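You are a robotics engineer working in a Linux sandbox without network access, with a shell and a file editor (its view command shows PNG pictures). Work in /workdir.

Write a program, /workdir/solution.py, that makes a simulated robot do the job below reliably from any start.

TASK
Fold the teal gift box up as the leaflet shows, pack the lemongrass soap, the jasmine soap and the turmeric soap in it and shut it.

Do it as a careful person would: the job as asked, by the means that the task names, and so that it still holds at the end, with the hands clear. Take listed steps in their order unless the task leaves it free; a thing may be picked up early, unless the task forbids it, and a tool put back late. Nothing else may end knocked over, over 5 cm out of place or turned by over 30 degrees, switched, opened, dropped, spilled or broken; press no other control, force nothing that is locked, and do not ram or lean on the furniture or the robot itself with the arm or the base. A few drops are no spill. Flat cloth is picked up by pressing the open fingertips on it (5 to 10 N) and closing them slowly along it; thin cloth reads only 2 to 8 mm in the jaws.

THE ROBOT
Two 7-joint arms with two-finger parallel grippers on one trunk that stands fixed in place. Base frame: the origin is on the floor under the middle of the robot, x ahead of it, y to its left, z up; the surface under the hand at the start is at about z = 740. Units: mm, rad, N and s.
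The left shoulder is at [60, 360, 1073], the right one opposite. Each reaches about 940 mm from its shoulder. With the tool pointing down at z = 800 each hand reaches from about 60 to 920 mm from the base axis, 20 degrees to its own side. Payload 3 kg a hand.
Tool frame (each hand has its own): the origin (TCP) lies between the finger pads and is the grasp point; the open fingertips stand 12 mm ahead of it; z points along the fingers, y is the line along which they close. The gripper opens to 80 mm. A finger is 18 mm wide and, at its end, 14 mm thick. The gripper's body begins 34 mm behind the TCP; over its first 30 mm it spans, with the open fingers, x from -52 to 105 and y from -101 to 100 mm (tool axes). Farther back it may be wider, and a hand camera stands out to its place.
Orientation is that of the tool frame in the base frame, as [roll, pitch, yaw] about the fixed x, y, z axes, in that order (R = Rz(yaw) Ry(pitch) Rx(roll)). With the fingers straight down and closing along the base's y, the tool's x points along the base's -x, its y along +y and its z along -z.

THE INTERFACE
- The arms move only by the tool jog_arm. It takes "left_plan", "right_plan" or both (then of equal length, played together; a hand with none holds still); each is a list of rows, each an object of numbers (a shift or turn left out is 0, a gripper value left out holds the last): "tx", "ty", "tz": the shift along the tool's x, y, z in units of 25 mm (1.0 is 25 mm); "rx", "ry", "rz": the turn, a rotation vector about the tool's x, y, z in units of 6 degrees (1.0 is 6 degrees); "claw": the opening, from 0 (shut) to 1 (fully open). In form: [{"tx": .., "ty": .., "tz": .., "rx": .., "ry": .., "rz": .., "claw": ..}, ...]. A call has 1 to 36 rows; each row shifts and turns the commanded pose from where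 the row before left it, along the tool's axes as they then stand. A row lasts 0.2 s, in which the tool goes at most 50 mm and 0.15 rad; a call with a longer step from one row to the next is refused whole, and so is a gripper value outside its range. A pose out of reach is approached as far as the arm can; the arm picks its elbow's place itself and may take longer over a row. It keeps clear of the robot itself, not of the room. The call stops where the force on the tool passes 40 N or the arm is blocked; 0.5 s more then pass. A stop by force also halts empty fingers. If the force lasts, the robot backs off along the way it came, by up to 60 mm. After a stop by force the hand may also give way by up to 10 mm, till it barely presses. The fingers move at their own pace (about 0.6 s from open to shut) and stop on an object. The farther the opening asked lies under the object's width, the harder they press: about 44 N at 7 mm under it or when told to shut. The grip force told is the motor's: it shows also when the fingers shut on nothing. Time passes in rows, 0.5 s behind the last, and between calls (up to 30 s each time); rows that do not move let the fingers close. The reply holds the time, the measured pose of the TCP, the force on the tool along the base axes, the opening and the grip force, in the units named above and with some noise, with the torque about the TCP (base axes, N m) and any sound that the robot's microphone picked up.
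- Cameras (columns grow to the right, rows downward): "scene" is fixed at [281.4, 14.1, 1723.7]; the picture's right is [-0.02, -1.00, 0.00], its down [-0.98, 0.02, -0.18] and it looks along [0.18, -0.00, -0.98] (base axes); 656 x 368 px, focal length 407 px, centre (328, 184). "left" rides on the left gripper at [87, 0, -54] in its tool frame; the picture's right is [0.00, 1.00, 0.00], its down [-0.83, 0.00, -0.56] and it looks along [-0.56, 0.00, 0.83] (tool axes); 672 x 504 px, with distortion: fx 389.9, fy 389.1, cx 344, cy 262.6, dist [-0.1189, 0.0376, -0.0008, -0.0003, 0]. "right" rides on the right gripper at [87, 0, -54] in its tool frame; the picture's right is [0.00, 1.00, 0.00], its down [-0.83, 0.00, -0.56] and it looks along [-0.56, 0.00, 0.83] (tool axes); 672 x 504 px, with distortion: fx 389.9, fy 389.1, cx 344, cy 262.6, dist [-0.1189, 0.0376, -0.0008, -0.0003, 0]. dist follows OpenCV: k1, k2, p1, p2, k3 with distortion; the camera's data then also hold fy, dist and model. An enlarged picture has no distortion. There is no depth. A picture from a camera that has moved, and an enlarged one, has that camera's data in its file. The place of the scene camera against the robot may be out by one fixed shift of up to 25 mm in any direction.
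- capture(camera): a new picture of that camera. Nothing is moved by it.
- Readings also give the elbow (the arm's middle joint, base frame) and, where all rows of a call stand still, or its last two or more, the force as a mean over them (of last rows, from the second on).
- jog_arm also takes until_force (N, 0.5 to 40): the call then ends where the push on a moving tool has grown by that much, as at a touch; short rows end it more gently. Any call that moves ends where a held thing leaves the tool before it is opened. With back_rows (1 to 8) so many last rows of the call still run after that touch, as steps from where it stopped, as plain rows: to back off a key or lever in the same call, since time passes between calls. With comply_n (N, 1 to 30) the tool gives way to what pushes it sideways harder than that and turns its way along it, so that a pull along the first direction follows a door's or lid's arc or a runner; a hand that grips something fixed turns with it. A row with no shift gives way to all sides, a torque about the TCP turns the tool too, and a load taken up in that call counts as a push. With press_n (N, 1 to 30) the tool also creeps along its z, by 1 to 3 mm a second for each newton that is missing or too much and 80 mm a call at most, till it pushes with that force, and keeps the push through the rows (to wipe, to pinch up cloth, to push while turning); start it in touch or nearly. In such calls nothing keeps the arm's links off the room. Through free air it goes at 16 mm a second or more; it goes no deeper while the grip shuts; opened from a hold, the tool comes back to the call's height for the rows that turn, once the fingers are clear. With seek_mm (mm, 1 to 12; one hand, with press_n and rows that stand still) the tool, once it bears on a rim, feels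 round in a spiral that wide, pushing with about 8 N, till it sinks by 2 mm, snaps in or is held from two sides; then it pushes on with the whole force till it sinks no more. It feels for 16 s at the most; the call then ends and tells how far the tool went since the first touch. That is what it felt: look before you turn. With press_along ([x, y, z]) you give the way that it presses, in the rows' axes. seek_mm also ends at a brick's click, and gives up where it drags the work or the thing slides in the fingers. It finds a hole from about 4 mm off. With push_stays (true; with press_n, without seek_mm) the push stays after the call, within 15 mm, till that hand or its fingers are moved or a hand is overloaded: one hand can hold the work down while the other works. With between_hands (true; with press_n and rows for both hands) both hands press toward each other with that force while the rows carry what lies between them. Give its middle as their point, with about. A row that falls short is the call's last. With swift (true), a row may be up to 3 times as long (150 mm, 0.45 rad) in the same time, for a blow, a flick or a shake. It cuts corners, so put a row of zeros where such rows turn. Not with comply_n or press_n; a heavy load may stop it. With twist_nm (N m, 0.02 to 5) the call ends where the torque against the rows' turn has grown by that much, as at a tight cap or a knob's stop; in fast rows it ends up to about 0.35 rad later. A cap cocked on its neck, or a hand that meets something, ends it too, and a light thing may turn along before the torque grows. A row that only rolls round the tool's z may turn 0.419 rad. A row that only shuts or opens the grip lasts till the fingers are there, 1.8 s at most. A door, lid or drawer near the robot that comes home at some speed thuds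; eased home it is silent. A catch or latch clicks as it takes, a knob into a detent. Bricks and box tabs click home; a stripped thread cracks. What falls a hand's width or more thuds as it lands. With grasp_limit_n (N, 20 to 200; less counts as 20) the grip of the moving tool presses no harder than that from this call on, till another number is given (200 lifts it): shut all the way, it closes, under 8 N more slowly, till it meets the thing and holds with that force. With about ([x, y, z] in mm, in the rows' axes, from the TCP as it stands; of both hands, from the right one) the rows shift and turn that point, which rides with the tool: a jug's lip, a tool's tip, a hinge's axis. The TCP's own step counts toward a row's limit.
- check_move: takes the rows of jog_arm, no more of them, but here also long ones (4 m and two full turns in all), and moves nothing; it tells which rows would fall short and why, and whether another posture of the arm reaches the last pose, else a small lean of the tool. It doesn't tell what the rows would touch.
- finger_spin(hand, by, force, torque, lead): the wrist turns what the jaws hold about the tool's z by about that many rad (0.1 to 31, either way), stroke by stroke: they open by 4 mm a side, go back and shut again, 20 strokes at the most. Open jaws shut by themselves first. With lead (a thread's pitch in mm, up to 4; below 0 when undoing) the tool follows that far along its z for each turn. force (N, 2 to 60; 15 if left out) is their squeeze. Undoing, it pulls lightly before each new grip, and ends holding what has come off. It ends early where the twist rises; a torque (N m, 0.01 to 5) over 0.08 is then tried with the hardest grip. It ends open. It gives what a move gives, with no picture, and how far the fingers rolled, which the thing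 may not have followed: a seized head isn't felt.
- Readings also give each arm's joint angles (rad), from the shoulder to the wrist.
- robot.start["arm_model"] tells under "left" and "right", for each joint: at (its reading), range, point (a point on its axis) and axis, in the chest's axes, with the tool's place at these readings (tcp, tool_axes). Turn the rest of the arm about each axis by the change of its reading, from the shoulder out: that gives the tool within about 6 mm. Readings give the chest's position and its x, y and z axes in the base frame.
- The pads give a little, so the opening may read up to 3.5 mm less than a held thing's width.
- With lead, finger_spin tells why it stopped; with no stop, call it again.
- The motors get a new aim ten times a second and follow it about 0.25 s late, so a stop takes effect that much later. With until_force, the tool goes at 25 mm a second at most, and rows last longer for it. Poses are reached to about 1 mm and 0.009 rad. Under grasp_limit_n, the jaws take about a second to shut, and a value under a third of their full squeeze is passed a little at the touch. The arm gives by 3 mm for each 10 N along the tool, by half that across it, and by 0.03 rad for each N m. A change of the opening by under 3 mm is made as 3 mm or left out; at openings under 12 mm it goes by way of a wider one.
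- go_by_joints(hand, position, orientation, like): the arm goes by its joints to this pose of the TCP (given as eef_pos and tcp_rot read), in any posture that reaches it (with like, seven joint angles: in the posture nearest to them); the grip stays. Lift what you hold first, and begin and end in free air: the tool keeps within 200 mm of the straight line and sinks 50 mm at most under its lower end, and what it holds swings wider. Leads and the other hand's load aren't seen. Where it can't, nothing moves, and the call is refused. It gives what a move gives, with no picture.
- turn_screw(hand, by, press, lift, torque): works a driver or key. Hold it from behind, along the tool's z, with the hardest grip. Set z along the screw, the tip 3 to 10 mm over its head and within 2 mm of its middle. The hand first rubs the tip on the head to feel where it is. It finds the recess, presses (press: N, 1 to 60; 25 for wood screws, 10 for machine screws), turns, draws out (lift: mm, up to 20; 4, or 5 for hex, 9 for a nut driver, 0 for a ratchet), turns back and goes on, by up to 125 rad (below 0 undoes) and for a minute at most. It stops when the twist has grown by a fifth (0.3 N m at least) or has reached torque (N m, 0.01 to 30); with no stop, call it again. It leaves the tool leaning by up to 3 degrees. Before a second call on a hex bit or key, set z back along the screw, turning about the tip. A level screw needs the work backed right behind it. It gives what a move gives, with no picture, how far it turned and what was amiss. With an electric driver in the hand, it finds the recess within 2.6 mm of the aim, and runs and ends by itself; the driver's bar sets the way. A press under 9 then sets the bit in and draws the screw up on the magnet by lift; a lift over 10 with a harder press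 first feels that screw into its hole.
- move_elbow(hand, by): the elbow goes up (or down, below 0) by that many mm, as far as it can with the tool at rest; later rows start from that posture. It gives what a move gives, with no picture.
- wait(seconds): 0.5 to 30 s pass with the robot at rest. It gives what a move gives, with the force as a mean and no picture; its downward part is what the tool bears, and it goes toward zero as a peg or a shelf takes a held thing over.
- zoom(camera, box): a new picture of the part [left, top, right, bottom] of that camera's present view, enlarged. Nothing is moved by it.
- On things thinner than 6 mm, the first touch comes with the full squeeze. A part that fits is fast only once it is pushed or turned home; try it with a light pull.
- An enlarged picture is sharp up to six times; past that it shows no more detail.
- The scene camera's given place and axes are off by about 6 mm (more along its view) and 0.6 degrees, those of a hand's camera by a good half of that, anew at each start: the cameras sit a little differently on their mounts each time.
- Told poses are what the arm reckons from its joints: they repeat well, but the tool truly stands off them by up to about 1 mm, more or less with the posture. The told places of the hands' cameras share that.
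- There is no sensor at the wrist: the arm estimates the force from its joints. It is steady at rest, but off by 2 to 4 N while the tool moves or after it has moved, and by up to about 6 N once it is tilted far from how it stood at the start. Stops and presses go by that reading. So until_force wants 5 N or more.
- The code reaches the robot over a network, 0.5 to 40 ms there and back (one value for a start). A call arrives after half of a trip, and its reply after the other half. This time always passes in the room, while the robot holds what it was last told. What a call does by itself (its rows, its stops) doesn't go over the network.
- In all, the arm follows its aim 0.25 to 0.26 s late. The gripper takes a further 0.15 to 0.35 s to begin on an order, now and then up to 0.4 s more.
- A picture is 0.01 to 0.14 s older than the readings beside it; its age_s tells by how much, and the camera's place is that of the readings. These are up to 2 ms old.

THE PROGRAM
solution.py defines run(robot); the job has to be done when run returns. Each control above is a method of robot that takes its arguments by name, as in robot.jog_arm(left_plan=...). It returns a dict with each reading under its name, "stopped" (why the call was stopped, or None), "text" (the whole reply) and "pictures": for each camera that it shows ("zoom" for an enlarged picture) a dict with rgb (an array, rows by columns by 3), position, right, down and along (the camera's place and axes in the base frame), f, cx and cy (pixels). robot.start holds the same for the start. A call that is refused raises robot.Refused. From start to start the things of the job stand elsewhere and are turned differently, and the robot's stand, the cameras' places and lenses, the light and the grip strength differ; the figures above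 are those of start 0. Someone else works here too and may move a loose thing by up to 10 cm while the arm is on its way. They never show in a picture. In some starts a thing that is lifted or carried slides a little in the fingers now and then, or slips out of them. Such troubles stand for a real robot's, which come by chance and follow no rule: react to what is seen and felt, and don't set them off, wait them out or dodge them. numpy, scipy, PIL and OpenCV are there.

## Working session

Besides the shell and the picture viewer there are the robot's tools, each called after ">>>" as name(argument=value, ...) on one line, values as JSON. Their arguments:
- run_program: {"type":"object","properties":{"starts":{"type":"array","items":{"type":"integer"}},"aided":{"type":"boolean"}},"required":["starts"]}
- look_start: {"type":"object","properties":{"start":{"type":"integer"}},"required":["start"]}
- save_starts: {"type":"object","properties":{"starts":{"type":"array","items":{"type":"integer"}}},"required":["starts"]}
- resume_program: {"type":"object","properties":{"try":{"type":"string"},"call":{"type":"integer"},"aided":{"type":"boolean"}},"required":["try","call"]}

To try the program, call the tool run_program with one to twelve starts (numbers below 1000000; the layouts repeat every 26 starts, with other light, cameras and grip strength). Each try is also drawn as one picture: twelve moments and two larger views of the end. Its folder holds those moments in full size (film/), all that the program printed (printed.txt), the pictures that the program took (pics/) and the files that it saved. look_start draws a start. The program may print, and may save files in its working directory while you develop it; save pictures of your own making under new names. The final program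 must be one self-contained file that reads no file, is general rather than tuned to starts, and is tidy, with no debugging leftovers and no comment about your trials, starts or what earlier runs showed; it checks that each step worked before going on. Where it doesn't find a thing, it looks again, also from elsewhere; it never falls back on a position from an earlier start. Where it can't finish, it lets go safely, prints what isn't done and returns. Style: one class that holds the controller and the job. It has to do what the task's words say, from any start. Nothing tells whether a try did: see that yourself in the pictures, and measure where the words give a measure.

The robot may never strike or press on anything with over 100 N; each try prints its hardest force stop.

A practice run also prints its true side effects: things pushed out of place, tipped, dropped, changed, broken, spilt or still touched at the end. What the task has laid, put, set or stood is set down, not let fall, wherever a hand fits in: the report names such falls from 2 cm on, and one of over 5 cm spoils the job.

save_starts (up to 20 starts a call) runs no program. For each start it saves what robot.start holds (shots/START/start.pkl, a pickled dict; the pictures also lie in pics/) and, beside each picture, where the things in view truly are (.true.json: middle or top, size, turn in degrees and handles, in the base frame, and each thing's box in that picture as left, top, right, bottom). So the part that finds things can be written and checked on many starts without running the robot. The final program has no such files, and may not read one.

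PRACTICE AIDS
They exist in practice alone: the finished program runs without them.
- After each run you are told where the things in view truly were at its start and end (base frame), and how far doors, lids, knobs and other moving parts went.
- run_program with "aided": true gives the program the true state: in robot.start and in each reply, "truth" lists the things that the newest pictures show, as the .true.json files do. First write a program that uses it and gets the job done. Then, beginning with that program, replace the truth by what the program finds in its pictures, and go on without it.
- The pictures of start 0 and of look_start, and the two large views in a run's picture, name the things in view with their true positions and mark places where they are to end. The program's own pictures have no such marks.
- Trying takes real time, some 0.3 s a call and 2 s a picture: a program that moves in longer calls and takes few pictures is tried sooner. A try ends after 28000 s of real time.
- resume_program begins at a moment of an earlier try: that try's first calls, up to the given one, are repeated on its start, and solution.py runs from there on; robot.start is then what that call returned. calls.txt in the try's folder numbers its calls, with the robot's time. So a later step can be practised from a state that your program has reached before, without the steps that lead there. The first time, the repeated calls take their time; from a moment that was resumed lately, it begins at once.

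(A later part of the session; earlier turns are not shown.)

```bash
cd /workdir; ls; ls runs | tail -5; wc -l src/job.py; cat tools/build.py
```

```text
pics
py
runs
shots
solution.py
src
start0
tools
v
084_start129
085_start125
085_start127
085_start129
085_start155
1357 src/job.py
import sys
s=open('/workdir/src/job.py').read()
if len(sys.argv)==1: s=''.join(l for l in s.splitlines(True) if not l.rstrip().endswith('# dev'))
for f in sys.argv[1:]: s+='\n\n'+open('/workdir/src/'+f).read()
open('/workdir/solution.py','w').write(s); compile(s,'solution.py','exec')
```

```bash
cd /workdir; sed -n 1,420p src/job.py
```

```text
"""Fold the teal gift box, pack the three soaps into it and shut it.

Lengths are in mm and angles in degrees.  The box's frame has its origin under the middle
of the box's floor, u towards the lid, v to the left and z up from the table.  A hand's pose
is (x, y, z, azimuth, lean x, lean y): the middle of its fingertips, the direction in which
its camera stands out, and how far its wrist leans from the vertical.
"""
import re

import cv2
import numpy as np
from scipy.optimize import least_squares, minimize
from scipy.spatial.transform import Rotation

TABLE = 740.0
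BOARD = 3.0             # thickness of the card
TIP = 12.4              # from the TCP to the fingertips
FINGER = 13.5           # thickness of a fingertip
SPRING = 3.1            # N for each mm that the arm is told to sink into something firm
SIDE = {"left": 1, "right": -1}
OTHER = {"left": "right", "right": "left"}
BASE = (0.0, 0.0, 0.0)  # the base frame as a place (x, y, yaw)
STILL = {}

# The flat blank.  Each panel has a parent and a convex outline whose first edge is its crease.
PANELS = {
    "floor": (None, [(-61.5, -96.5), (61.5, -96.5), (61.5, 96.5), (-61.5, 96.5)]),
    "front wall": ("floor", [(-61.5, -98), (-61.5, 98), (-100.5, 98), (-100.5, -98)]),
    "wall top": ("front wall", [(-100.5, -93.5), (-100.5, 93.5), (-107.5, 93.5), (-107.5, -93.5)]),
    "inner wall": ("wall top", [(-107.5, -93.5), (-107.5, 93.5), (-144, 90.5), (-144, -90.5)]),
    "back wall": ("floor", [(61.5, -96.5), (61.5, 96.5), (100.5, 96.5), (100.5, -96.5)]),
    "lid": ("back wall", [(100.5, -92), (100.5, 92), (213.5, 92), (213.5, -92)]),
    "flap": ("lid", [(213.5, -86), (213.5, 86), (243, 75.5), (243, -75.5)]),
}
PAIRED_PANELS = {
    "{} side": ("floor", [(-58.5, 96.5), (58.5, 96.5), (58.5, 135.5), (-58.5, 135.5)]),
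    "{} front ear": ("{} side", [(-58.2, 100), (-58.2, 133.5), (-87.7, 133.5), (-107.7, 124), (-107.7, 100)]),
    "{} back ear": ("{} side", [(58.2, 100), (58.2, 133.5), (85.2, 133.5), (105.2, 124), (105.2, 100)]),
    "{} wing": ("lid", [(108, 92), (208, 92), (195, 122.5), (142, 122.5), (130, 116.5), (120.5, 110),
                        (113, 103), (109, 97)]),
    "{} tab": ("inner wall", [(-144, 36), (-144, 69), (-147, 67.5), (-147, 37.5)]),
}
PANELS.update({name.format(hand): (parent.format(hand), [(u, sign * v) for u, v in outline])
               for hand, sign in SIDE.items() for name, (parent, outline) in PAIRED_PANELS.items()})
MIDDLE = 48.0           # u of the flat blank's middle

# Kinds of pixel and their colours as (ln red/green, ln blue/green).
WOOD, TEAL, WHITE, GREEN, ORANGE, DARK, HIDDEN = range(7)
COLOURS = np.array([(0.36, -0.54), (-0.95, 0.0), (0.03, -0.07), (-0.8, -0.95), (0.62, -1.15)], np.float32)
BOX_WORTH = np.float32([-1, 1, -0.5, 0, 0, 0, 0])  # how far each kind speaks for the box being there

# Each soap's colour and the v of its place in the box, in the order of packing.
SOAPS = {"lemongrass": (GREEN, 0.0), "jasmine": (WHITE, 54.0), "turmeric": (ORANGE, -54.0)}
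SOAP_U = 3.0
SOAP_LENGTH, SOAP_WIDTH, SOAP_HEIGHT, SOAP_BAND = 68.0, 44.0, 24.0, 26.0
# The ways to grip a soap, the best first: the span between the fingers and how far they open for it.
END_GRIPS = [(SOAP_LENGTH, 80), (SOAP_LENGTH, 75)]
ALL_GRIPS = [(SOAP_WIDTH, 80), (SOAP_LENGTH, 80), (SOAP_WIDTH, 56)]

# Card springs back, so a crease is bent beyond its angle.  For each kind of panel: the angle
# that it should keep, how much less will do, and how far it is bent at first and at most.
CREASES = {"side": (86, 5, 159, 168), "ear": (86, 14, 146, 148), "wing": (95, 7, 165, 174),
           "flap": (54, 12, 112, 140), "wall": (47, 12, 92, 92)}
KEPT = 0.66             # the share of any further bending that a crease keeps

# The shapes in which the front wall and the lid come to rest, from flat to finished.
FRONT = ("front wall", "wall top", "inner wall")
FRONT_STATES = [dict(zip(FRONT, (wall, *curl))) for wall in (0, 4, 8, 12, 17, 24, 32, 40, 50)
                for curl in ((0, 0), (7, 0), (14, 3), (22, 6), (22, 20), (38, 10), (52, 8), (55, 28), (55, 45), (55, 62))]
FRONT_STATES.append(dict(zip(FRONT, (90, 87, 92))))
LID_STATES = [{"back wall": wall, "lid": lid, "flap": 88 if lid > 85 else 54}
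              for wall in (40, 48, 56, 88) for lid in range(0, 97, 8)]

# The hand's fingers, body and camera as blocks: from and to along its azimuth, half width, height over the fingertips.
HAND = np.array([(-9, 9, FINGER, 0), (-19, 19, 101, 46), (-53, 107, 17, 55)])


def ray(angle):
    """The unit vector in a plane at this angle."""
    return np.array([np.cos(np.radians(angle)), np.sin(np.radians(angle))])


def wrap(angle, period=360):
    return (angle + period / 2) % period - period / 2


def turned(vector):
    """The rotation matrix of a rotation vector in degrees."""
    return Rotation.from_rotvec(np.radians(vector)).as_matrix()


def unit(vectors):
    return vectors / np.linalg.norm(vectors, axis=-1, keepdims=True)


def placed(place, points):
    """Points (u, v) of the frame at place (x, y, yaw), in the base frame."""
    return np.asarray(points, float) @ turned((0, 0, place[2]))[:2, :2].T + place[:2]


def within(place, points):
    """Points (x, y) of the base frame, in the frame at place."""
    return (np.asarray(points, float) - place[:2]) @ turned((0, 0, place[2]))[:2, :2]


def attitude(pose):
    """The tool's axes at a pose."""
    return turned((-pose[5], pose[4], 0)) @ turned((0, 0, pose[3])) @ np.diag([1.0, -1.0, -1.0])


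def on_lid(wall, lid, along, out=BOARD / 2):
    """The (u, z) of a point on the lid's outside, at these angles of the back wall and the lid."""
    return (61.5, BOARD / 2) + 39 * ray(wall) + along * ray(wall + lid) + out * ray(wall + lid - 90)


class GiftBoxJob:
    def __init__(self, robot):
        self.robot = robot
        self.troubles = (RuntimeError, robot.Refused)
        self.reading = robot.start
        self.arm_model = robot.start["arm_model"]
        self.split = np.zeros(2)                              # how far each arm truly stands off the mean of both
        self.aim = {hand: self.pose(hand) for hand in SIDE}
        self.mount = {hand: np.zeros(6) for hand in SIDE}     # each hand camera's shift and turn
        self.calibrated = False
        self.front_edge = None                                # x of the table's near edge
        self.far_edge = None                                  # (y, x) along the far end of the free table
        self.nearest = 0                                      # the least x at which the box can be worked on
        self.place = np.zeros(3)                              # the box's (x, y, yaw)
        self.angle = dict.fromkeys(PANELS, 0.0)
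        self.creased = []                                     # the panels whose angles are followed
        self.bend = {kind: crease[2] for kind, crease in CREASES.items()}
        self.preload = {**dict.fromkeys(PANELS, 2.5), "flap": 4.5}    # how far a finger is driven against a panel's edge
        self.clicks = 0
        self.soaps = {}                                       # each soap's (x, y, yaw)
        self.on_edge = {}                                     # whether it stands on its long edge
        self.packed = []
        self.load = None                                      # the hand that holds a soap, and where it took it
        self.build_model()

    # ------------------------------------------------------------------ moving

    def pose(self, hand):
        """The hand's measured pose."""
        axes = Rotation.from_euler("xyz", self.reading[hand + "_tcp_rot"]).as_matrix()
        tip = np.array(self.reading[hand + "_eef_pos"]) + TIP * axes[:, 2] + (*(SIDE[hand] * self.split), -TABLE)
        tilt = np.degrees(np.arccos(np.clip(-axes[2, 2], -1, 1)))
        lean = -tilt * axes[:2, 2] / max(np.hypot(*axes[:2, 2]), 1e-9)
        across = turned((lean[1], -lean[0], 0)) @ axes[:, 0]
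        middle = 135 * SIDE[hand]
        return np.array([*tip, middle + wrap(np.degrees(np.arctan2(across[1], across[0])) - middle), *lean])

    def to(self, u, v, z, azimuth, lean=(0, 0), pace=35, claw=None, frame=None):
        """A step to a pose in the box's frame or in another, at so many mm a row."""
        frame = self.place if frame is None else frame
        pose = np.array([*placed(frame, (u, v)), z, azimuth + frame[2], *placed((0, 0, frame[2]), lean)])
        return {"pose": pose, "pace": pace, "claw": claw}

    @staticmethod
    def shifted(step, by, **changes):
        """The step, shifted along the base's axes."""
        return {**step, "pose": step["pose"] + np.r_[by, 0, 0, 0], **changes}

    def spread(self, hand, steps):
        """Steps as one pose and opening for each row."""
        rows, last = [], self.aim[hand]
        for step in steps:
            pose = step.get("pose", last)
            change = pose - last
            turn = abs(change[3]) + np.hypot(*change[4:])
            count = int(np.ceil(max(1, np.linalg.norm(change[:3]) / step.get("pace", 35), turn / 8) - 1e-6))
            rows += [{"pose": last + change * (i + 1) / count, "claw": step.get("claw")} for i in range(count)]
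            last = pose
        return rows

    def plan(self, hand, rows):
        """Rows of poses as jog_arm takes them; the hand's aim follows."""
        plan = []
        for row in rows:
            before, after = attitude(self.aim[hand]), attitude(row["pose"])
            shift = row["pose"][:3] - self.aim[hand][:3] - TIP * (after[:, 2] - before[:, 2])
            turn = np.degrees(Rotation.from_matrix(before.T @ after).as_rotvec())
            values = zip(("tx", "ty", "tz", "rx", "ry", "rz"), [*(before.T @ shift / 25), *(turn / 6)])
            plan.append({key: float(value) for key, value in values if abs(value) > 1e-7})
            if row["claw"] is not None:
                plan[-1]["claw"] = row["claw"] / 80
            self.aim[hand] = row["pose"]
        return plan

    def move(self, steps, may_stop=False, **options):
        """Play the steps of one hand or of both together.

        A stop is an error unless may_stop is set; then its reason is returned.
        """
        while any(steps.values()):
            rows = {hand: self.spread(hand, path) for hand, path in steps.items()}
            count = min(36, max(map(len, rows.values())))
            plans = {hand + "_plan": (self.plan(hand, path[:count]) + [{}] * count)[:count]
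                     for hand, path in rows.items()}
            self.reading = self.robot.jog_arm(**plans, **options)
            self.clicks += "".join(re.findall(r"heard:.*", self.reading["text"])).count("click")
            stop = self.reading["stopped"] or ("out of reach" in self.reading["text"] and "a pose is out of reach")
            if stop:
                self.aim.update({hand: self.pose(hand) for hand in rows})
                if may_stop:
                    return stop
                if "held thing" not in stop:
                    raise RuntimeError(stop)
                count = int(re.search(r"row (\d+)", stop).group(1)) - 1
            steps = {hand: path[count:] for hand, path in rows.items()}
        return None

    def go(self, hand, *steps, **options):
        return self.move({hand: steps}, **options)

    def pause(self, seconds):
        self.reading = self.robot.wait(seconds=seconds)

    def ascent(self, hand, height, pace=25):
        """Steps that take the hand straight up, gently at first."""
        here = {"pose": self.aim[hand]}
        climb = height - here["pose"][2]
        if climb <= 1:
            return []
        return [self.shifted(here, (0, 0, min(climb, 12)), pace=4), self.shifted(here, (0, 0, climb), pace=pace)]

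    def rise(self, hand, height, pace=25):
        self.go(hand, *self.ascent(hand, height, pace))

    def approach(self, hand, step, height=110):
        """Bring the hand over a step's pose at a safe height, then down to it."""
        climb = max(height - step["pose"][2], 0)
        self.go(hand, *self.ascent(hand, step["pose"][2] + climb), self.shifted(step, (0, 0, climb), pace=35))
        if np.linalg.norm((self.aim[hand] - self.pose(hand))[:3]) > 3:
            self.pause(0.5)
            self.aim[hand] = self.pose(hand)
        if climb:
            self.go(hand, self.shifted(step, (0, 0, min(climb, 40)), pace=25), {**step, "pace": 10})

    def land(self, hand, step, force):
        """Set the fingertips slowly on a surface, which they touch at the step's pose, and press."""
        for _ in range(3):
            path = [self.shifted(step, (0, 0, z), pace=pace)
                    for z, pace in ((7, 10), (3, 2), (-1.2, 0.6), (-max(force / SPRING, 1.2), 1.5))]
            stop = self.go(hand, *path, STILL, STILL, may_stop=True)
            if self.pose(hand)[2] > step["pose"][2] + 8:
                break
            if not stop:
                return self.pose(hand)[2]
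        raise RuntimeError(f"the {hand} hand finds no footing")

    def arm_shape(self, hand, joints):
        """The TCP, the tool's axes and the elbow's outward swing at these joint angles."""
        model = self.arm_model[hand]
        axes, origin, points = np.eye(3), np.array(self.reading["chest position"], float), []
        for point, axis, at, joint in zip(np.array(model["point"]), np.array(model["axis"]), model["at"], joints):
            points.append(axes @ point + origin)
            turn = turned(unit(axis) * np.degrees(joint - at))
            origin, axes = origin + axes @ (point - turn @ point), axes @ turn
        reach, elbow = unit(points[4] - points[0]), points[3] - points[0]
        up = unit((0, 0, 1) - reach * reach[2])
        swing = np.degrees(np.arctan2(SIDE[hand] * elbow @ np.cross(up, reach), elbow @ up))
        return axes @ model["tcp"] + origin, axes @ np.array(model["tool_axes"]).T, swing

    def set_elbow(self, hand, y=None):
        """Turn the elbow out for work at a y near the middle, to keep the forearms apart; else up, clear of the walls."""
        joints = self.reading[hand + "_joint angles"]
        swing = 0 if y is None else np.interp(max(SIDE[hand] * y, SIDE[hand] * self.aim[hand][1]), (140, 300), (46, 0))
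        if swing - 15 < self.arm_shape(hand, joints)[2] < max(swing + 5, 18):
            return
        self.rise(hand, 270, 35)    # the hand dips and sways on the way
        axes = attitude(self.aim[hand])
        tcp = self.aim[hand][:3] - (*(SIDE[hand] * self.split), -TABLE) - TIP * axes[:, 2]

        def miss(trial):
            position, tool, now = self.arm_shape(hand, trial)
            return np.r_[position - tcp, 200 * Rotation.from_matrix(tool @ axes.T).as_rotvec(), 0.3 * (now - swing)]

        low, high = np.array(self.arm_model[hand]["range"]).T + [[0.1], [-0.1]]
        seed = np.r_[np.array([-0.4, 0.9, 1.0, 0, -1.3, 0]) * swing / 50 + (0, 0, 0, 2.3, 0, 0.8), joints[6]]
        like = least_squares(miss, np.clip(seed, low + 0.01, high - 0.01), bounds=(low, high)).x
        try:
            self.reading = self.robot.go_by_joints(hand=hand, position=tcp.tolist(), like=like.tolist(),
                                                   orientation=Rotation.from_matrix(axes).as_euler("xyz").tolist())
        except self.robot.Refused:
            return
        if self.reading["stopped"]:
            self.aim[hand] = self.pose(hand)
            raise RuntimeError(self.reading["stopped"])

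    def stand_by(self):
        """Take both hands to where they wait, high beside the box, with their cameras on it."""
        for hand in sorted(SIDE, key=lambda hand: -self.aim[hand][2]):
            step = self.to(30, SIDE[hand] * 125, 180, SIDE[hand] * 90, claw=80, frame=(*self.place[:2], 0))
            self.approach(hand, step)
            self.set_elbow(hand, step["pose"][1])
            if self.aim[hand][2] > 181:
                self.go(hand, step)

    def stand_back(self, x, ys):
        """Take the hands high up to these ys, where their cameras overlook the table."""
        self.move({hand: self.ascent(hand, 270, 35) for hand in ys})
        for hand in ys:
            self.set_elbow(hand)
        self.move({hand: [self.to(x, y, 400, SIDE[hand] * 90, (0, -SIDE[hand] * 15), claw=80, frame=BASE)]
                   for hand, y in ys.items()})

    def let_go(self):
        """Put back a soap that is still held, open the fingers and take both hands up and apart."""
        for hand in SIDE:
            self.aim[hand] = self.pose(hand)
        if self.load and self.holds(self.load[0]):
            hand, origin = self.load
            self.rise(hand, 61)
            self.go(hand, self.shifted(origin, (0, 0, 61 - origin["pose"][2]), pace=20), may_stop=True)
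            self.lower(hand, origin)
        self.load = None
        for hand in sorted(SIDE, key=lambda hand: -self.aim[hand][2]):
            for _ in range(3):
                here, width = {"pose": self.aim[hand]}, self.reading[hand + "_grip_width"]
                climb, aside = max(20, 180 - here["pose"][2]), max(0, 150 - SIDE[hand] * here["pose"][1])
                steps = [self.shifted(here, (0, 0, z), pace=pace, claw=min(80, width + more))
                         for z, pace, more in ((0, 4, 8), (8, 4, 16), (18, 4, 36), (climb, 10, 80))]
                stop = self.go(hand, *steps, self.shifted(steps[-1], (0, SIDE[hand] * aside, 0), pace=20), may_stop=True)
                if not stop:
                    break
                if "reach" in stop or "other arm" in stop:     # too near a part of the robot itself
                    point, (z, azimuth) = self.aim[hand][:2], self.aim[hand][2:4]
                    point = point + 40 * unit((550, SIDE[hand] * 300) - point)
                    self.go(hand, self.to(*point, z + 15, azimuth, pace=10, frame=BASE), may_stop=True)

    # ------------------------------------------------------------------ pictures

    def look(self, hand):
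        """A picture from a hand's camera, with the kind of each pixel and its amount of teal."""
        view = dict(self.robot.capture(camera=hand)["pictures"][hand], hand=hand)
        self.sort_pixels(view, self.pose(hand), self.reading[hand + "_grip_width"])
        return view

    def sort_pixels(self, view, pose, opening):
        image = cv2.GaussianBlur(view["rgb"].astype(np.float32), (0, 0), 0.8)
        colour = np.log((image[..., ::2] + 3) / (image[..., 1:2] + 3))
        kind = ((colour[..., None, :] - COLOURS) ** 2).sum(-1).argmin(-1).astype(np.uint8)
        # The lamp's gloss pales a colour but leaves the differences of its parts.
        light = image.sum(-1)
        red, green, blue = np.moveaxis(image, -1, 0)
        warmth, redness = (np.percentile(np.r_[(red - other)[kind == WOOD], 60], 90) for other in (blue, green))
        kind[(kind == WHITE) & (red - blue > 0.47 * warmth)] = WOOD
        kind[(kind == WHITE) & (np.minimum(green - red, green - blue) > 0.17 * warmth)] = GREEN
        kind[(kind == WHITE) & (blue - red > 0.3 * warmth) & (green - red > 0.6 * (blue - red) + 0.1 * warmth)] = TEAL
        kind[(kind == WOOD) & (red - green > 1.25 * redness)] = ORANGE
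        kind[(kind == ORANGE) & (red - green < 0.65 * redness)] = DARK
        kind[(light < 45) | ((kind == WHITE) & (light < 0.75 * np.median(light)))] = DARK
        rimmed = np.zeros_like(kind)    # under strong gloss, only the rim of the orange soap differs from wood
        for rim in cv2.findContours(np.uint8(kind == ORANGE), cv2.RETR_EXTERNAL, cv2.CHAIN_APPROX_SIMPLE)[0]:
            cv2.fillConvexPoly(rimmed, cv2.convexHull(rim), 1)
        kind[(kind == WOOD) & (rimmed > 0) & (light > np.median(light))] = ORANGE
        for sign in SIDE.values():
            corners = np.array([(x, sign * (opening / 2 + y), z) for x in (-9.5, 9.5)
                                for y, z in ((-1, 0), (14, 0), (-1, -20), (27, -28), (6, -48), (29, -48))])
            hull = cv2.convexHull(self.project(view, pose[:3] + corners @ attitude(pose).T).astype(np.int32))
            cv2.fillConvexPoly(kind, hull, HIDDEN)
        view.update(kind=kind, teal=image @ np.float32([-0.72, 0.5, 0.5]))

    def camera(self, view):
        """The camera's place over the table and its axes, corrected for how it sits on the hand."""
        hand, axes = view["hand"], np.column_stack([view["right"], view["down"], view["along"]])
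        eye = view["position"] + axes @ self.mount[hand][:3] + (*(SIDE[hand] * self.split), -TABLE)
        return eye, axes @ turned(self.mount[hand][3:])

    def project(self, view, points):
        """The pixels at which points (x, y, z over the table) appear."""
        eye, axes = self.camera(view)
        seen = (points - eye) @ axes
        x, y = np.clip(np.moveaxis(seen[..., :2] / np.maximum(seen[..., 2:], 1), -1, 0), -3, 3)
        k1, k2, p1, p2, k3 = view.get("dist", (0,) * 5)
        r2 = x * x + y * y
        bulge = 1 + r2 * (k1 + r2 * (k2 + r2 * k3))
        x, y = x * bulge + 2 * p1 * x * y + p2 * (r2 + 2 * x * x), y * bulge + 2 * p2 * x * y + p1 * (r2 + 2 * y * y)
        pixels = np.stack([view["f"] * x + view["cx"], view.get("fy", view["f"]) * y + view["cy"]], -1)
        return (pixels - 0.5).astype(np.float32)

    def kinds_at(self, view, points):
        return cv2.remap(view["kind"], self.project(view, points), None, cv2.INTER_NEAREST, borderValue=HIDDEN)

    def chart(self, views, height):
        """The kinds of pixel on a level plane, each from the nearest view that shows it, and the plane's grid."""
        xs, ys = np.arange(120, 1040, 4.0), np.arange(-620, 621, 4.0)
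        grid = np.stack(np.meshgrid(xs, ys, height, indexing="ij"), -1)[:, :, 0]
        kinds = np.array([self.kinds_at(view, grid) for view in views])
        away = np.array([np.linalg.norm(grid - self.camera(view)[0], axis=-1) for view in views])
        return np.take_along_axis(kinds, (away + 1e4 * (kinds == HIDDEN)).argmin(0)[None], 0)[0], grid

    def overlap(self, views, worths, shapes):
        """The worth of all pixels that some convex shapes cover, and their number."""
        total = area = 0.0
        for view, worth in zip(views, worths):
            canvas = np.zeros(worth.shape, np.uint8)
            for corners in shapes:
                hull = cv2.convexHull(np.round(16 * self.project(view, corners)).astype(np.int32))
                cv2.fillConvexPoly(canvas, hull, 1, shift=4)
            covered = cv2.countNonZero(canvas)
            total += cv2.mean(worth, canvas)[0] * covered
            area += covered
        return total, area

    def match(self, views, worth, shapes_at, seeds, stride):
        """The place near one of the seeds at which a shape best covers its colours, and their mean and total worth."""
        worths = [cv2.GaussianBlur(np.float32(worth)[view["kind"]], (0, 0), 1.5) for view in views]

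        def cost(place):
            return -self.overlap(views, worths, shapes_at(place))[0]

        fits = [minimize(cost, seed, method="Nelder-Mead", options={
            "initial_simplex": seed + np.vstack([np.zeros(3), stride * np.eye(3)]), "xatol": 0.3, "fatol": 20})
            for seed in sorted(np.array(seeds, float), key=cost)[:4]]
        best = min(fits, key=lambda fit: fit.fun).x
        total, area = self.overlap(views, worths, shapes_at(best))
        return np.array([*best[:2], wrap(best[2])]), total / max(area, 1), total
```

```bash
cd /workdir; sed -n 420,860p src/job.py
```

```text
    # ------------------------------------------------------------------ the box's model

    def build_model(self):
        """Each panel's crease, corners and faces, and points along all edges."""
        self.hinge, self.corners, self.faces = {}, {}, {}
        owners, points, tangents, inwards = [], [], [], []
        for index, (name, (_, outline)) in enumerate(PANELS.items()):
            flat = np.array([(u, v, 0.0) for u, v in outline])
            spans = np.roll(flat, -1, 0) - flat
            normals = unit(np.cross(spans, (0, 0, 1)))
            normals *= np.sign(normals[0] @ (flat[0] - flat.mean(0)))
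            creases = [np.array(other[:2]) for key, (parent, other) in PANELS.items() if name in (key, parent)]
            folded = [any(np.abs((ends - start[:2]) @ normal[:2]).max() < 0.6
                          and np.linalg.norm(ends[1] - ends[0]) > 0.6 * np.linalg.norm(span) for ends in creases)
                      for start, span, normal in zip(flat, spans, normals)]
            self.hinge[name] = flat[0] + (0, 0, BOARD / 2), np.cross((0, 0, 1), normals[0])
            self.corners[name] = np.vstack([flat, flat + (0, 0, BOARD)])
            self.faces[name] = (np.vstack([normals, (0, 0, -1), (0, 0, 1)]),
                                np.r_[(normals * flat).sum(1), 0, BOARD], np.r_[folded, True, True])
            for start, span, normal in zip(flat, spans, normals):
                count = max(1, int(np.linalg.norm(span) / 5))
                for share in (np.arange(count) + 0.5) / count:
                    for z in (0, BOARD):
                        owners.append(index)
                        points.append(start + share * span + (0, 0, z))
                        tangents.append(unit(span))
                        inwards.append(-normal)
        self.edge_points = tuple(map(np.array, (owners, points, tangents, inwards)))

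    def panel_poses(self, place, angle):
        """The axes and origin of each panel, as two arrays."""
        poses = {None: (turned((0, 0, place[2])), np.array([*place[:2], 0]))}
        for name, (parent, _) in PANELS.items():
            (axes, origin), (point, axis) = poses[parent], self.hinge[name]
            turn = turned(axis * angle[name])
            poses[name] = axes @ turn, origin + axes @ (point - turn @ point)
        return tuple(np.array([poses[name][part] for name in PANELS]) for part in (0, 1))

    def box_shapes(self, place, angle=None):
        return [corners @ axes.T + origin
                for corners, axes, origin in zip(self.corners.values(), *self.panel_poses(place, angle or self.angle))]

    def cast(self, poses, eye, targets):
        """For rays from the eye to targets: how much of the way they meet the box, and whether it is teal there."""
        nearest, teal = np.full(len(targets), np.inf), np.zeros(len(targets), bool)
        for (normals, levels, printed), axes, origin in zip(self.faces.values(), *poses):
            slope = (targets - eye) @ axes @ normals.T + 1e-9
            way = (levels - normals @ ((eye - origin) @ axes)) / slope
            entries = np.where(slope < 0, way, 0)
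            entry = entries.max(1)
            hit = entry < np.minimum(np.where(slope > 0, way, np.inf).min(1), nearest)
            nearest[hit], teal[hit] = entry[hit], printed[entries.argmax(1)[hit]]
        return nearest, teal

    def find_edges(self, view, angle, reach, only="floor"):
        """Where the picture shows the edges at which the model's teal ends.

        Gives the edge points that should be in view, how far off each was found (in mm or, from afar, in pixels;
        nan if not within reach), the plane through the camera in which it lies, and whether it runs along u.
        """
        poses = self.panel_poses(self.place, angle)
        owners, points, tangents, inwards = self.edge_points
        family = [only]
        for name, (parent, _) in PANELS.items():
            family += [name] * (parent in family)
        chosen = np.flatnonzero(np.isin(list(PANELS), family)[owners])
        points, tangents, inwards = (np.einsum("nij,nj->ni", poses[0][owners[chosen]], vectors[chosen])
                                     for vectors in (points, tangents, inwards))
        points += poses[1][owners[chosen]]
        eye, axes = self.camera(view)
        depth = np.linalg.norm(points - eye, axis=1)
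        pixel = depth / view["f"]
        out = unit(np.cross(points - eye, tangents))
        out *= np.where((out * inwards).sum(1) > 0, -1, 1)[:, None]
        keep = self.kinds_at(view, (points - 2.5 * pixel[:, None] * out)[None])[0] != HIDDEN
        for offset in (-1, 1, -2.5, 2.5):
            way, teal = self.cast(poses, eye, (points + offset * pixel[:, None] * out)[keep])
            keep[keep] = ~teal if offset > 0 else teal & (np.abs(way - 1) * depth[keep] < 8)
        if not keep.any():
            return chosen[keep], np.zeros(0), np.zeros((0, 3)), np.zeros(0, bool)
        chosen, points, tangents, out, pixel = (part[keep] for part in (chosen, points, tangents, out, pixel))

        offsets = np.maximum(reach, 3 * pixel)[:, None] * np.linspace(-1, 1, 61)

        def across(pixels):
            return points[:, None] + (offsets + pixels * pixel[:, None])[..., None] * out[:, None]

        inner, before, after, outer = (cv2.remap(view["teal"], self.project(view, across(pixels)), None, cv2.INTER_LINEAR)
                                       for pixels in (-2, -0.7, 0.7, 2))
        inside, outside = self.kinds_at(view, across(-2)), self.kinds_at(view, across(2))
        fall = before - after
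        peak = (fall >= np.roll(fall, 1, 1)) & (fall > np.roll(fall, -1, 1))
        peak &= (inside == TEAL) & (outside != HIDDEN) & (outer < 0.55 * inner) & (fall > 0.25 * (inner - outer))
        peak[:, [0, -1]] = False
        best = np.where(peak, np.abs(offsets), np.inf).argmin(1)
        miss = np.where(peak.any(1), offsets[np.arange(len(best)), best], np.nan)
        planes = unit(np.cross(points + np.nan_to_num(miss)[:, None] * out - eye, tangents)) @ axes
        telling = peak.any(1) | (np.isin(inside[:, 30], (TEAL, WOOD)) & np.isin(outside[:, 30], (TEAL, WOOD)))
        lengthwise = np.abs(tangents[:, :2] @ ray(self.place[2])) > 0.7
        return tuple(part[telling] for part in (chosen, miss / np.maximum(pixel, 1), planes, lengthwise))

    def fit_box(self, views, reaches=(7, 4, 2.5)):
        """Fit the box's place and creases to pictures, at first the cameras' mounts too; tells whether they agree."""
        free = list(self.creased)
        before = np.r_[self.place, self.split, [self.angle[name] for name in free]]
        likely, slack, share = before, [30] * 3 + [0.5] * 2 + [3] * len(free), 0.55
        if not self.calibrated:
            before, likely = np.r_[before, self.mount["left"], self.mount["right"]], np.r_[before, np.zeros(12)]
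            slack, share, reaches = slack + ([3.5] * 3 + [0.35] * 3) * 2, 0.82, (14, 9, *reaches)

        def adopt(values):
            self.place, self.split = np.array([*values[:2], wrap(values[2])]), values[3:5]
            self.angle = {**self.angle, **dict(zip(free, values[5:]))}
            if not self.calibrated:
                self.mount = dict(zip(SIDE, values[-12:].reshape(2, 6)))

        def errors(values, edges, scale):
            adopt(values)
            axes, origins = self.panel_poses(self.place, self.angle)
            parts = [(values - likely) / slack]
            for view, (chosen, found, planes, _) in zip(views, edges):
                owners = self.edge_points[0][chosen]
                points = np.einsum("nij,nj->ni", axes[owners], self.edge_points[1][chosen]) + origins[owners]
                eye, camera = self.camera(view)
                miss = (((points - eye) @ camera) * planes).sum(1)[np.isfinite(found)]
                parts.append(scale * np.sign(miss) * np.sqrt(np.log1p((miss / scale) ** 2)))
            return np.concatenate(parts)

        values = before
        for reach in reaches:
            edges = [self.find_edges(view, self.angle, reach) for view in views]
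            values = least_squares(errors, values, args=(edges, reach / 3), max_nfev=15).x
            adopt(values)
        edges = [self.find_edges(view, self.angle, 3) for view in views]
        miss, lengthwise = (np.concatenate([edge[part] for edge in edges]) for part in (1, 3))
        close = np.abs(np.nan_to_num(miss, nan=9)) < 2
        self.agreement = [(close[group].sum(), group.sum()) for group in (lengthwise, ~lengthwise)]  # dev
        if close.sum() < 40 or any(group.sum() > 30 and close[group].mean() < share for group in (lengthwise, ~lengthwise)):
            adopt(before)
            return False
        for hand, sign in SIDE.items():
            self.aim[hand] = self.aim[hand] + np.r_[sign * (self.split - before[3:5]), 0, 0, 0, 0]
        return True

    def read_creases(self, views, states):
        """Adopt that one of several states, each some panels' angles, which best agrees with the pictures."""
        worths = [BOX_WORTH[view["kind"]] for view in views]

        def agreement(state):
            angle = {**self.angle, **state}
            misses = np.concatenate([self.find_edges(view, angle, 4, next(iter(state)))[1] for view in views])
            covered = self.overlap(views, worths, self.box_shapes(self.place, angle))[0]
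            return (np.exp(-(np.nan_to_num(misses, nan=9) / 2) ** 2) - 0.35).sum() + covered / 200

        self.angle.update(max(states, key=agreement))
        self.creased += [name for name in states[0] if name not in self.creased]

    # ------------------------------------------------------------------ finding things

    def overview(self, x=550, outs=(380, 200)):
        views = []
        for out in outs:
            self.stand_back(x, {hand: sign * out for hand, sign in SIDE.items()})
            views += [self.look(hand) for hand in SIDE]
        return views

    def find_table(self, views):
        """The table's near edge, and how far it is free before the leaflet or the wall."""
        kinds, grid = self.chart(views, 0)
        xs, ys = grid[:, 0, 0], grid[0, :, 1]
        middle = kinds[:, np.abs(ys) < 400]
        rows = np.isin(middle, (WOOD, TEAL)).sum(1) > 0.6 * np.maximum((middle != HIDDEN).sum(1), 20)
        self.front_edge = xs[np.convolve(rows, np.ones(10), "valid").argmax()]
        wood = cv2.morphologyEx(np.uint8(kinds == WOOD), cv2.MORPH_OPEN, np.ones((2, 2)))
        wood_beyond = cv2.dilate(wood, np.ones((30, 1)), anchor=(0, 0))
        white = cv2.morphologyEx(np.uint8(kinds == WHITE), cv2.MORPH_OPEN, np.ones((3, 3)))
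        blocked = (white > wood_beyond) & (xs > self.front_edge + 400)[:, None]
        blocked[-1] = True
        self.far_edge = ys, cv2.medianBlur(np.float32(xs[blocked.argmax(0)])[None], 5)[0]

    def room(self, y, spread):
        """The x up to which the table is free between y - spread and y + spread."""
        ys, xs = self.far_edge
        return xs[np.abs(ys - np.clip(y, ys[0], ys[-1])) <= spread].min()

    def find_box(self, views):
        """Look for the box anywhere on the table."""
        kinds, grid = self.chart(views, BOARD)
        teal = np.uint8((kinds == TEAL) & (grid[..., 0] < self.far_edge[1]))
        count, labels, stats, _ = cv2.connectedComponentsWithStats(cv2.morphologyEx(teal, cv2.MORPH_CLOSE, np.ones((3, 3))))
        if count < 2:
            return False
        middle = grid[labels == 1 + stats[1:, cv2.CC_STAT_AREA].argmax()].mean(0)[:2]
        corners = np.vstack(self.box_shapes(BASE))[:, :2]
        offset = (corners.min(0) + corners.max(0)) / 2
        seeds = [(*(middle - placed((0, 0, yaw), offset)), yaw) for yaw in range(0, 360, 15)]
        place, share, _ = self.match(views, BOX_WORTH, self.box_shapes, seeds, 12)
        if share < 0.4:
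            return False
        self.place = place
        return self.fit_box(views, reaches=(12, 7, 4))

    def measure(self, views, states=()):
        """Find the box where it was or else anywhere, in one of these states; tells whether it was found."""
        place, angle = self.place, dict(self.angle)
        guesses = [{}, *states[::len(states) // 4 + 1]]
        for find, guess in [(self.fit_box, {})] + [(self.find_box, guess) for guess in guesses]:
            self.angle.update(guess)
            found = find(views)
            if states:
                self.read_creases(views, states)
                found = self.fit_box(views)
            if found:
                return True
            self.place, self.angle = place, dict(angle)
        return False

    def confirm(self):
        """Make sure, just before touching it, that the box is still where it was; a held soap blocks its hand's view."""
        views = [self.look(hand) for hand in ([OTHER[self.load[0]]] if self.load else SIDE)]
        if not self.fit_box(views):
            place, share, _ = self.match(views, BOX_WORTH, self.box_shapes, [self.place], 8)
            if share < 0.25 or (np.abs(place - self.place) > (5, 5, 3)).any():
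                raise RuntimeError("the box has moved")

    def survey(self, states=()):
        """Find the box and the loose soaps from high up, and from other places if one does not show."""
        for x in (550, 430, 660):
            views = self.overview(x)
            if not self.creased:
                self.find_table(views)
            if not self.measure(views, states):
                missing = "the box"
                continue
            missing = " and ".join(f"the {name} soap" for name in self.loose() if not self.find_soap(views, name))
            if not missing:
                return
        raise RuntimeError(f"{missing} cannot be found")

    def calibrate(self):
        """Learn how the cameras sit on the hands from several views of the flat blank."""
        for x in (550, 430, 660):
            views = self.overview(x)
            self.find_table(views)
            if not self.find_box(views):
                continue
            frame = (*placed(self.place, (MIDDLE, 0)), 0)
            for hand, sign in SIDE.items():
                self.stand_back(500, {OTHER[hand]: -sign * max(380, 330 - sign * frame[1])})
                for azimuth, lean, distance in ((90, -20, 330), (10, -12, 280), (90, 5, 230), (170, 0, 280)):
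                    step = self.to(0, 0, 0, sign * azimuth, lean * ray(sign * azimuth), claw=80, frame=frame)
                    eye = np.array([87, 0, -54 - TIP]) + distance * np.array([-0.56, 0, 0.83])
                    self.go(hand, self.shifted(step, -attitude(step["pose"]) @ eye))
                    views.append(self.look(hand))
            if self.fit_box(views):
                self.calibrated = True
                return
        raise RuntimeError("the flat box cannot be found")

    def find_soap(self, views, name, near=None):
        """Look for a soap, anywhere or near a point; tells whether it was found."""
        colour = SOAPS[name][0]
        kinds, grid = self.chart(views, 18)
        own = np.float32(kinds == colour)
        score = cv2.GaussianBlur(own * (grid[..., 0] > self.front_edge), (0, 0), 5, borderType=cv2.BORDER_CONSTANT)
        if colour == WHITE:     # neither the band of another soap nor the leaflet or a wall
            score -= cv2.GaussianBlur(np.float32(np.isin(kinds, (GREEN, ORANGE))), (0, 0), 5)
            score -= 1.5 * cv2.blur(own, (37, 37), borderType=cv2.BORDER_REPLICATE)
        score[grid[..., 0] > np.minimum(self.far_edge[1] - 15, self.room(0, 110) + 30)] = 0
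        if near is not None:
            score[np.linalg.norm(grid[..., :2] - near, axis=-1) > 130] = 0
        for _ in range(3):
            if score.max() < 0.15:
                break
            middle = grid.reshape(-1, 3)[score.argmax(), :2]
            if self.fit_soap(views, name, middle):
                return True
            score[np.linalg.norm(grid[..., :2] - middle, axis=-1) < 70] = 0
        return False

    def fit_soap(self, views, name, middle):
        """Fit a soap near a point, lying flat or else standing on its edge; tells whether it fits."""
        poses, top = self.panel_poses(self.place, self.angle), np.array([(*middle, SOAP_HEIGHT)])
        clear = [view for view in views if self.cast(poses, self.camera(view)[0], top)[0][0] > 1] or views
        worth = np.array([-1, -1, 0.25, -1, -1, -0.2, 0])    # white may be gloss
        worth[SOAPS[name][0]] = 1
        floor, low = (BOARD, 18) if self.in_tray(middle) else (0, 0)    # the walls hide its sides
        seeds = [(*placed((*middle, yaw), (u, v)), yaw)
                 for yaw in range(0, 180, 15) for u in range(-24, 25, 12) for v in (-9, 0, 9)]

        def fit(on_edge):
            """Match the two ends that the soap's paper band leaves bare."""
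            width, height = (SOAP_HEIGHT, SOAP_WIDTH) if on_edge else (SOAP_WIDTH, SOAP_HEIGHT)
            end = np.array([(u, v) for u in (SOAP_BAND, SOAP_LENGTH - 1) for v in (1 - width, width - 1)] * 2) / 2
            heights = floor + np.repeat((low, height), 4)
            return self.match(clear, worth, lambda place: [np.c_[placed(place, way * end), heights] for way in (1, -1)],
                              seeds, 6)

        on_edge = len(views) == 1 and self.on_edge[name]    # one picture cannot tell
        place, share, total = fit(on_edge)
        if len(views) > 1 and share < 0.72:
            upright = fit(True)
            if upright[1] > max(share + 0.08, 0.42) and upright[2] > 1.08 * total:
                (place, share, _), on_edge = upright, True
        self.share = share  # dev
        if share < 0.35:
            return False
        self.soaps[name], self.on_edge[name] = place, on_edge
        return True

    def in_tray(self, point):
        return self.locked() and bool((np.abs(within(self.place, point)) < (58, 95)).all())

    def loose(self):
        return [name for name in SOAPS if name not in self.packed]

    def cluttered(self, views):
        """Whether a soap lies where the hands work."""
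        kinds, grid = self.chart(views, 18)
        soap = cv2.blur(np.float32(np.isin(kinds, (WHITE, GREEN, ORANGE))), (9, 9)) > 0.75
        u, v = np.abs(within(self.place, grid[soap, :2])).T
        x = grid[soap, 0]
        return bool(((v < 170) & ((u > 70) | (v > 105)) & (x > self.front_edge + 30) & (x < self.room(0, 200) - 20)).any())

    # ------------------------------------------------------------------ moving soaps

    def holds(self, hand):
        return self.reading[hand + "_grip_width"] > 15 and self.reading[hand + "_grasp_force"] > 5

    def from_shoulder(self, point):
        """The way to a point on the table from the shoulder on its side."""
        model = self.arm_model["left" if point[1] > 0 else "right"]
        return point[:2] - np.add(self.reading["chest position"], model["point"][0])[:2]

    def cramped(self, point, margin=0):
        """Whether a point is too near a shoulder for an upright hand."""
        return np.linalg.norm(self.from_shoulder(point)) < 315 + margin

    def obstacles(self, name):
        """Points on the box's raised edges and round the tops of the soaps other than this one."""
        owners, points = self.edge_points[:2]
        axes, origins = self.panel_poses(self.place, self.angle)
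        points = np.einsum("nij,nj->ni", axes[owners], points) + origins[owners]
        square = np.array([ray(angle) / np.abs(ray(angle)).max() for angle in range(0, 360, 9)])
        rim = square * (SOAP_LENGTH, SOAP_WIDTH) / 2
        tops = [np.insert(placed(place, rim), 2, SOAP_HEIGHT, 1) for other, place in self.soaps.items() if other != name]
        return np.vstack([points[points[:, 2] > 2 * BOARD], *tops])

    def choose_grip(self, hand, name, grips):
        """The azimuth and lean at which to take a soap, and which of the grips, each a span and an opening, has room."""
        place, obstacles = self.soaps[name], self.obstacles(name)
        way, lean = unit(self.from_shoulder(place)), 25 * self.cramped(place)
        heading = np.degrees(np.arctan2(way[1], way[0]))

        def merit(choice):
            azimuth, grip = choice
            frame, blocks = (*place[:2], azimuth), HAND + np.outer((1, 0, 0), (0, 0, grip[1] / 2, 0))
            along, across = within(frame, obstacles[:, :2]).T
            gap = min(np.max([start - along, along - end, np.abs(across) - half, z - obstacles[:, 2]], 0).min(initial=6)
                      for start, end, half, z in blocks)
            leaflet = min(self.room(y, 12) + 0.4 * z - x for *ends, half, z in blocks
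                          for x, y in placed(frame, [(end, sign * half) for end in ends for sign in SIDE.values()]))
            return (6 * gap + min(leaflet, 25) - 5 * grips.index(grip) - 0.02 * abs(azimuth - SIDE[hand] * 90)
                    - 5 * lean * ray(azimuth) @ way)

        choices = [(place[2] + turn, grip) for grip in grips
                   for turn in range(90 * (grip[0] == SOAP_LENGTH) - 540, 541, 180)]
        azimuth, grip = max((choice for choice in choices if 0 < SIDE[hand] * (choice[0] - heading) < 230), key=merit)
        return azimuth, -lean * ray(azimuth), *grip

    def grasp(self, name, grips, height):
        """Take a soap with one of these grips, with the fingertips so high over its base; gives the hand."""
        on_edge = self.on_edge[name]
        for _ in range(4):
            before = self.soaps[name]
            hand = "left" if before[1] > 0 else "right"
            azimuth, lean, span, opening = self.choose_grip(hand, name, END_GRIPS if on_edge else grips)
            self.stand_back(self.station() + 130, {OTHER[hand]: -SIDE[hand] * 260})
            self.rise(hand, 150)
            self.set_elbow(hand)
            self.go(hand, self.to(*self.aim[hand][:3], azimuth, lean, frame=BASE))
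            self.approach(hand, self.to(*before[:2], 100, azimuth, lean, claw=80, frame=BASE), height=130)
            if not self.find_soap([self.look(hand)], name, before[:2]):
                self.go(hand, self.to(*before[:2], 170, azimuth, lean, frame=BASE))
                if not self.find_soap([self.look(hand)], name, before[:2]):
                    raise RuntimeError(f"the {name} soap is gone")
            place = self.soaps[name]
            turn = wrap(place[2] - before[2], 180)
            if np.linalg.norm((place - before)[:2]) < 12 and abs(turn) < 12:
                break
        else:
            raise RuntimeError(f"the {name} soap does not lie still")
        height = BOARD * self.in_tray(place[:2]) + (20 if on_edge else height)
        step = self.to(*place[:2], height, azimuth + turn, placed((0, 0, turn), lean), pace=3, claw=opening, frame=BASE)
        self.go(hand, self.shifted(step, (0, 0, 45 + 12 * on_edge - height), pace=15), STILL)
        self.go(hand, step, until_force=10)
        self.go(hand, {"claw": 0}, STILL, STILL, grasp_limit_n=30)
        if abs(self.reading[hand + "_grip_width"] - span) > 6:
            raise RuntimeError(f"the {name} soap is not in the fingers")
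        self.load = hand, {**step, "claw": None}
        return hand

    def carry(self, hand, *steps):
        if self.go(hand, *steps, may_stop=True) or not self.holds(hand):
            raise RuntimeError("a soap has slipped or met something")

    def lower(self, hand, step):
        """Lower a soap to a step's pose, or till it bears on something; gives the height that is left."""
        self.go(hand, self.shifted(step, (0, 0, 5), pace=5), self.shifted(step, (0, 0, -0.7), pace=1), STILL,
                until_force=10, may_stop=True)
        return self.pose(hand)[2] - step["pose"][2]

    def put(self, hand, step, opening):
        """Set the soap that the hand holds down at a step's pose."""
        if self.lower(hand, step) > 8:
            raise RuntimeError("a soap does not go down to its place")
        self.go(hand, {"claw": opening}, STILL, grasp_limit_n=200)
        self.load = None
        self.rise(hand, 50, pace=6)
        self.rise(hand, 130)

    def put_aside(self, hand, name):
        """Lay the soap that the hand has taken flat on the nearest spot where it is in nobody's way."""
        (x, y, z, azimuth, *lean), sign, on_edge = self.aim[hand], SIDE[hand], self.on_edge[name]
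        others = [self.soaps[other][:2] for other in self.loose() if other != name]
        spots = [(u, sign * v) for u in np.arange(self.room(0, 500) - 165, max(self.front_edge + 70, 290), -20)
                 for v in range(340 if on_edge else 280, 501, 20)]
        spots.sort(key=lambda spot: np.hypot(spot[0] - x, spot[1] - y))
        spot = next((spot for spot in spots if all(np.linalg.norm(other - spot) > 120 for other in others)
                     and not self.in_the_way(spot, margin=20)), None)
        if spot is None:
            raise RuntimeError(f"there is no room for the {name} soap")

        def at(x, y, z, pace=25):
            return self.to(x, y, z, azimuth, lean, pace=pace, frame=BASE)

        floor = BOARD * self.in_tray((x, y))
        high = z - floor + (46 if self.creased else 32)
        self.carry(hand, at(x, y, high, 10), at(min(x, spot[0]), y, high), at(*spot, high))
        step = at(*spot, z - floor)
```

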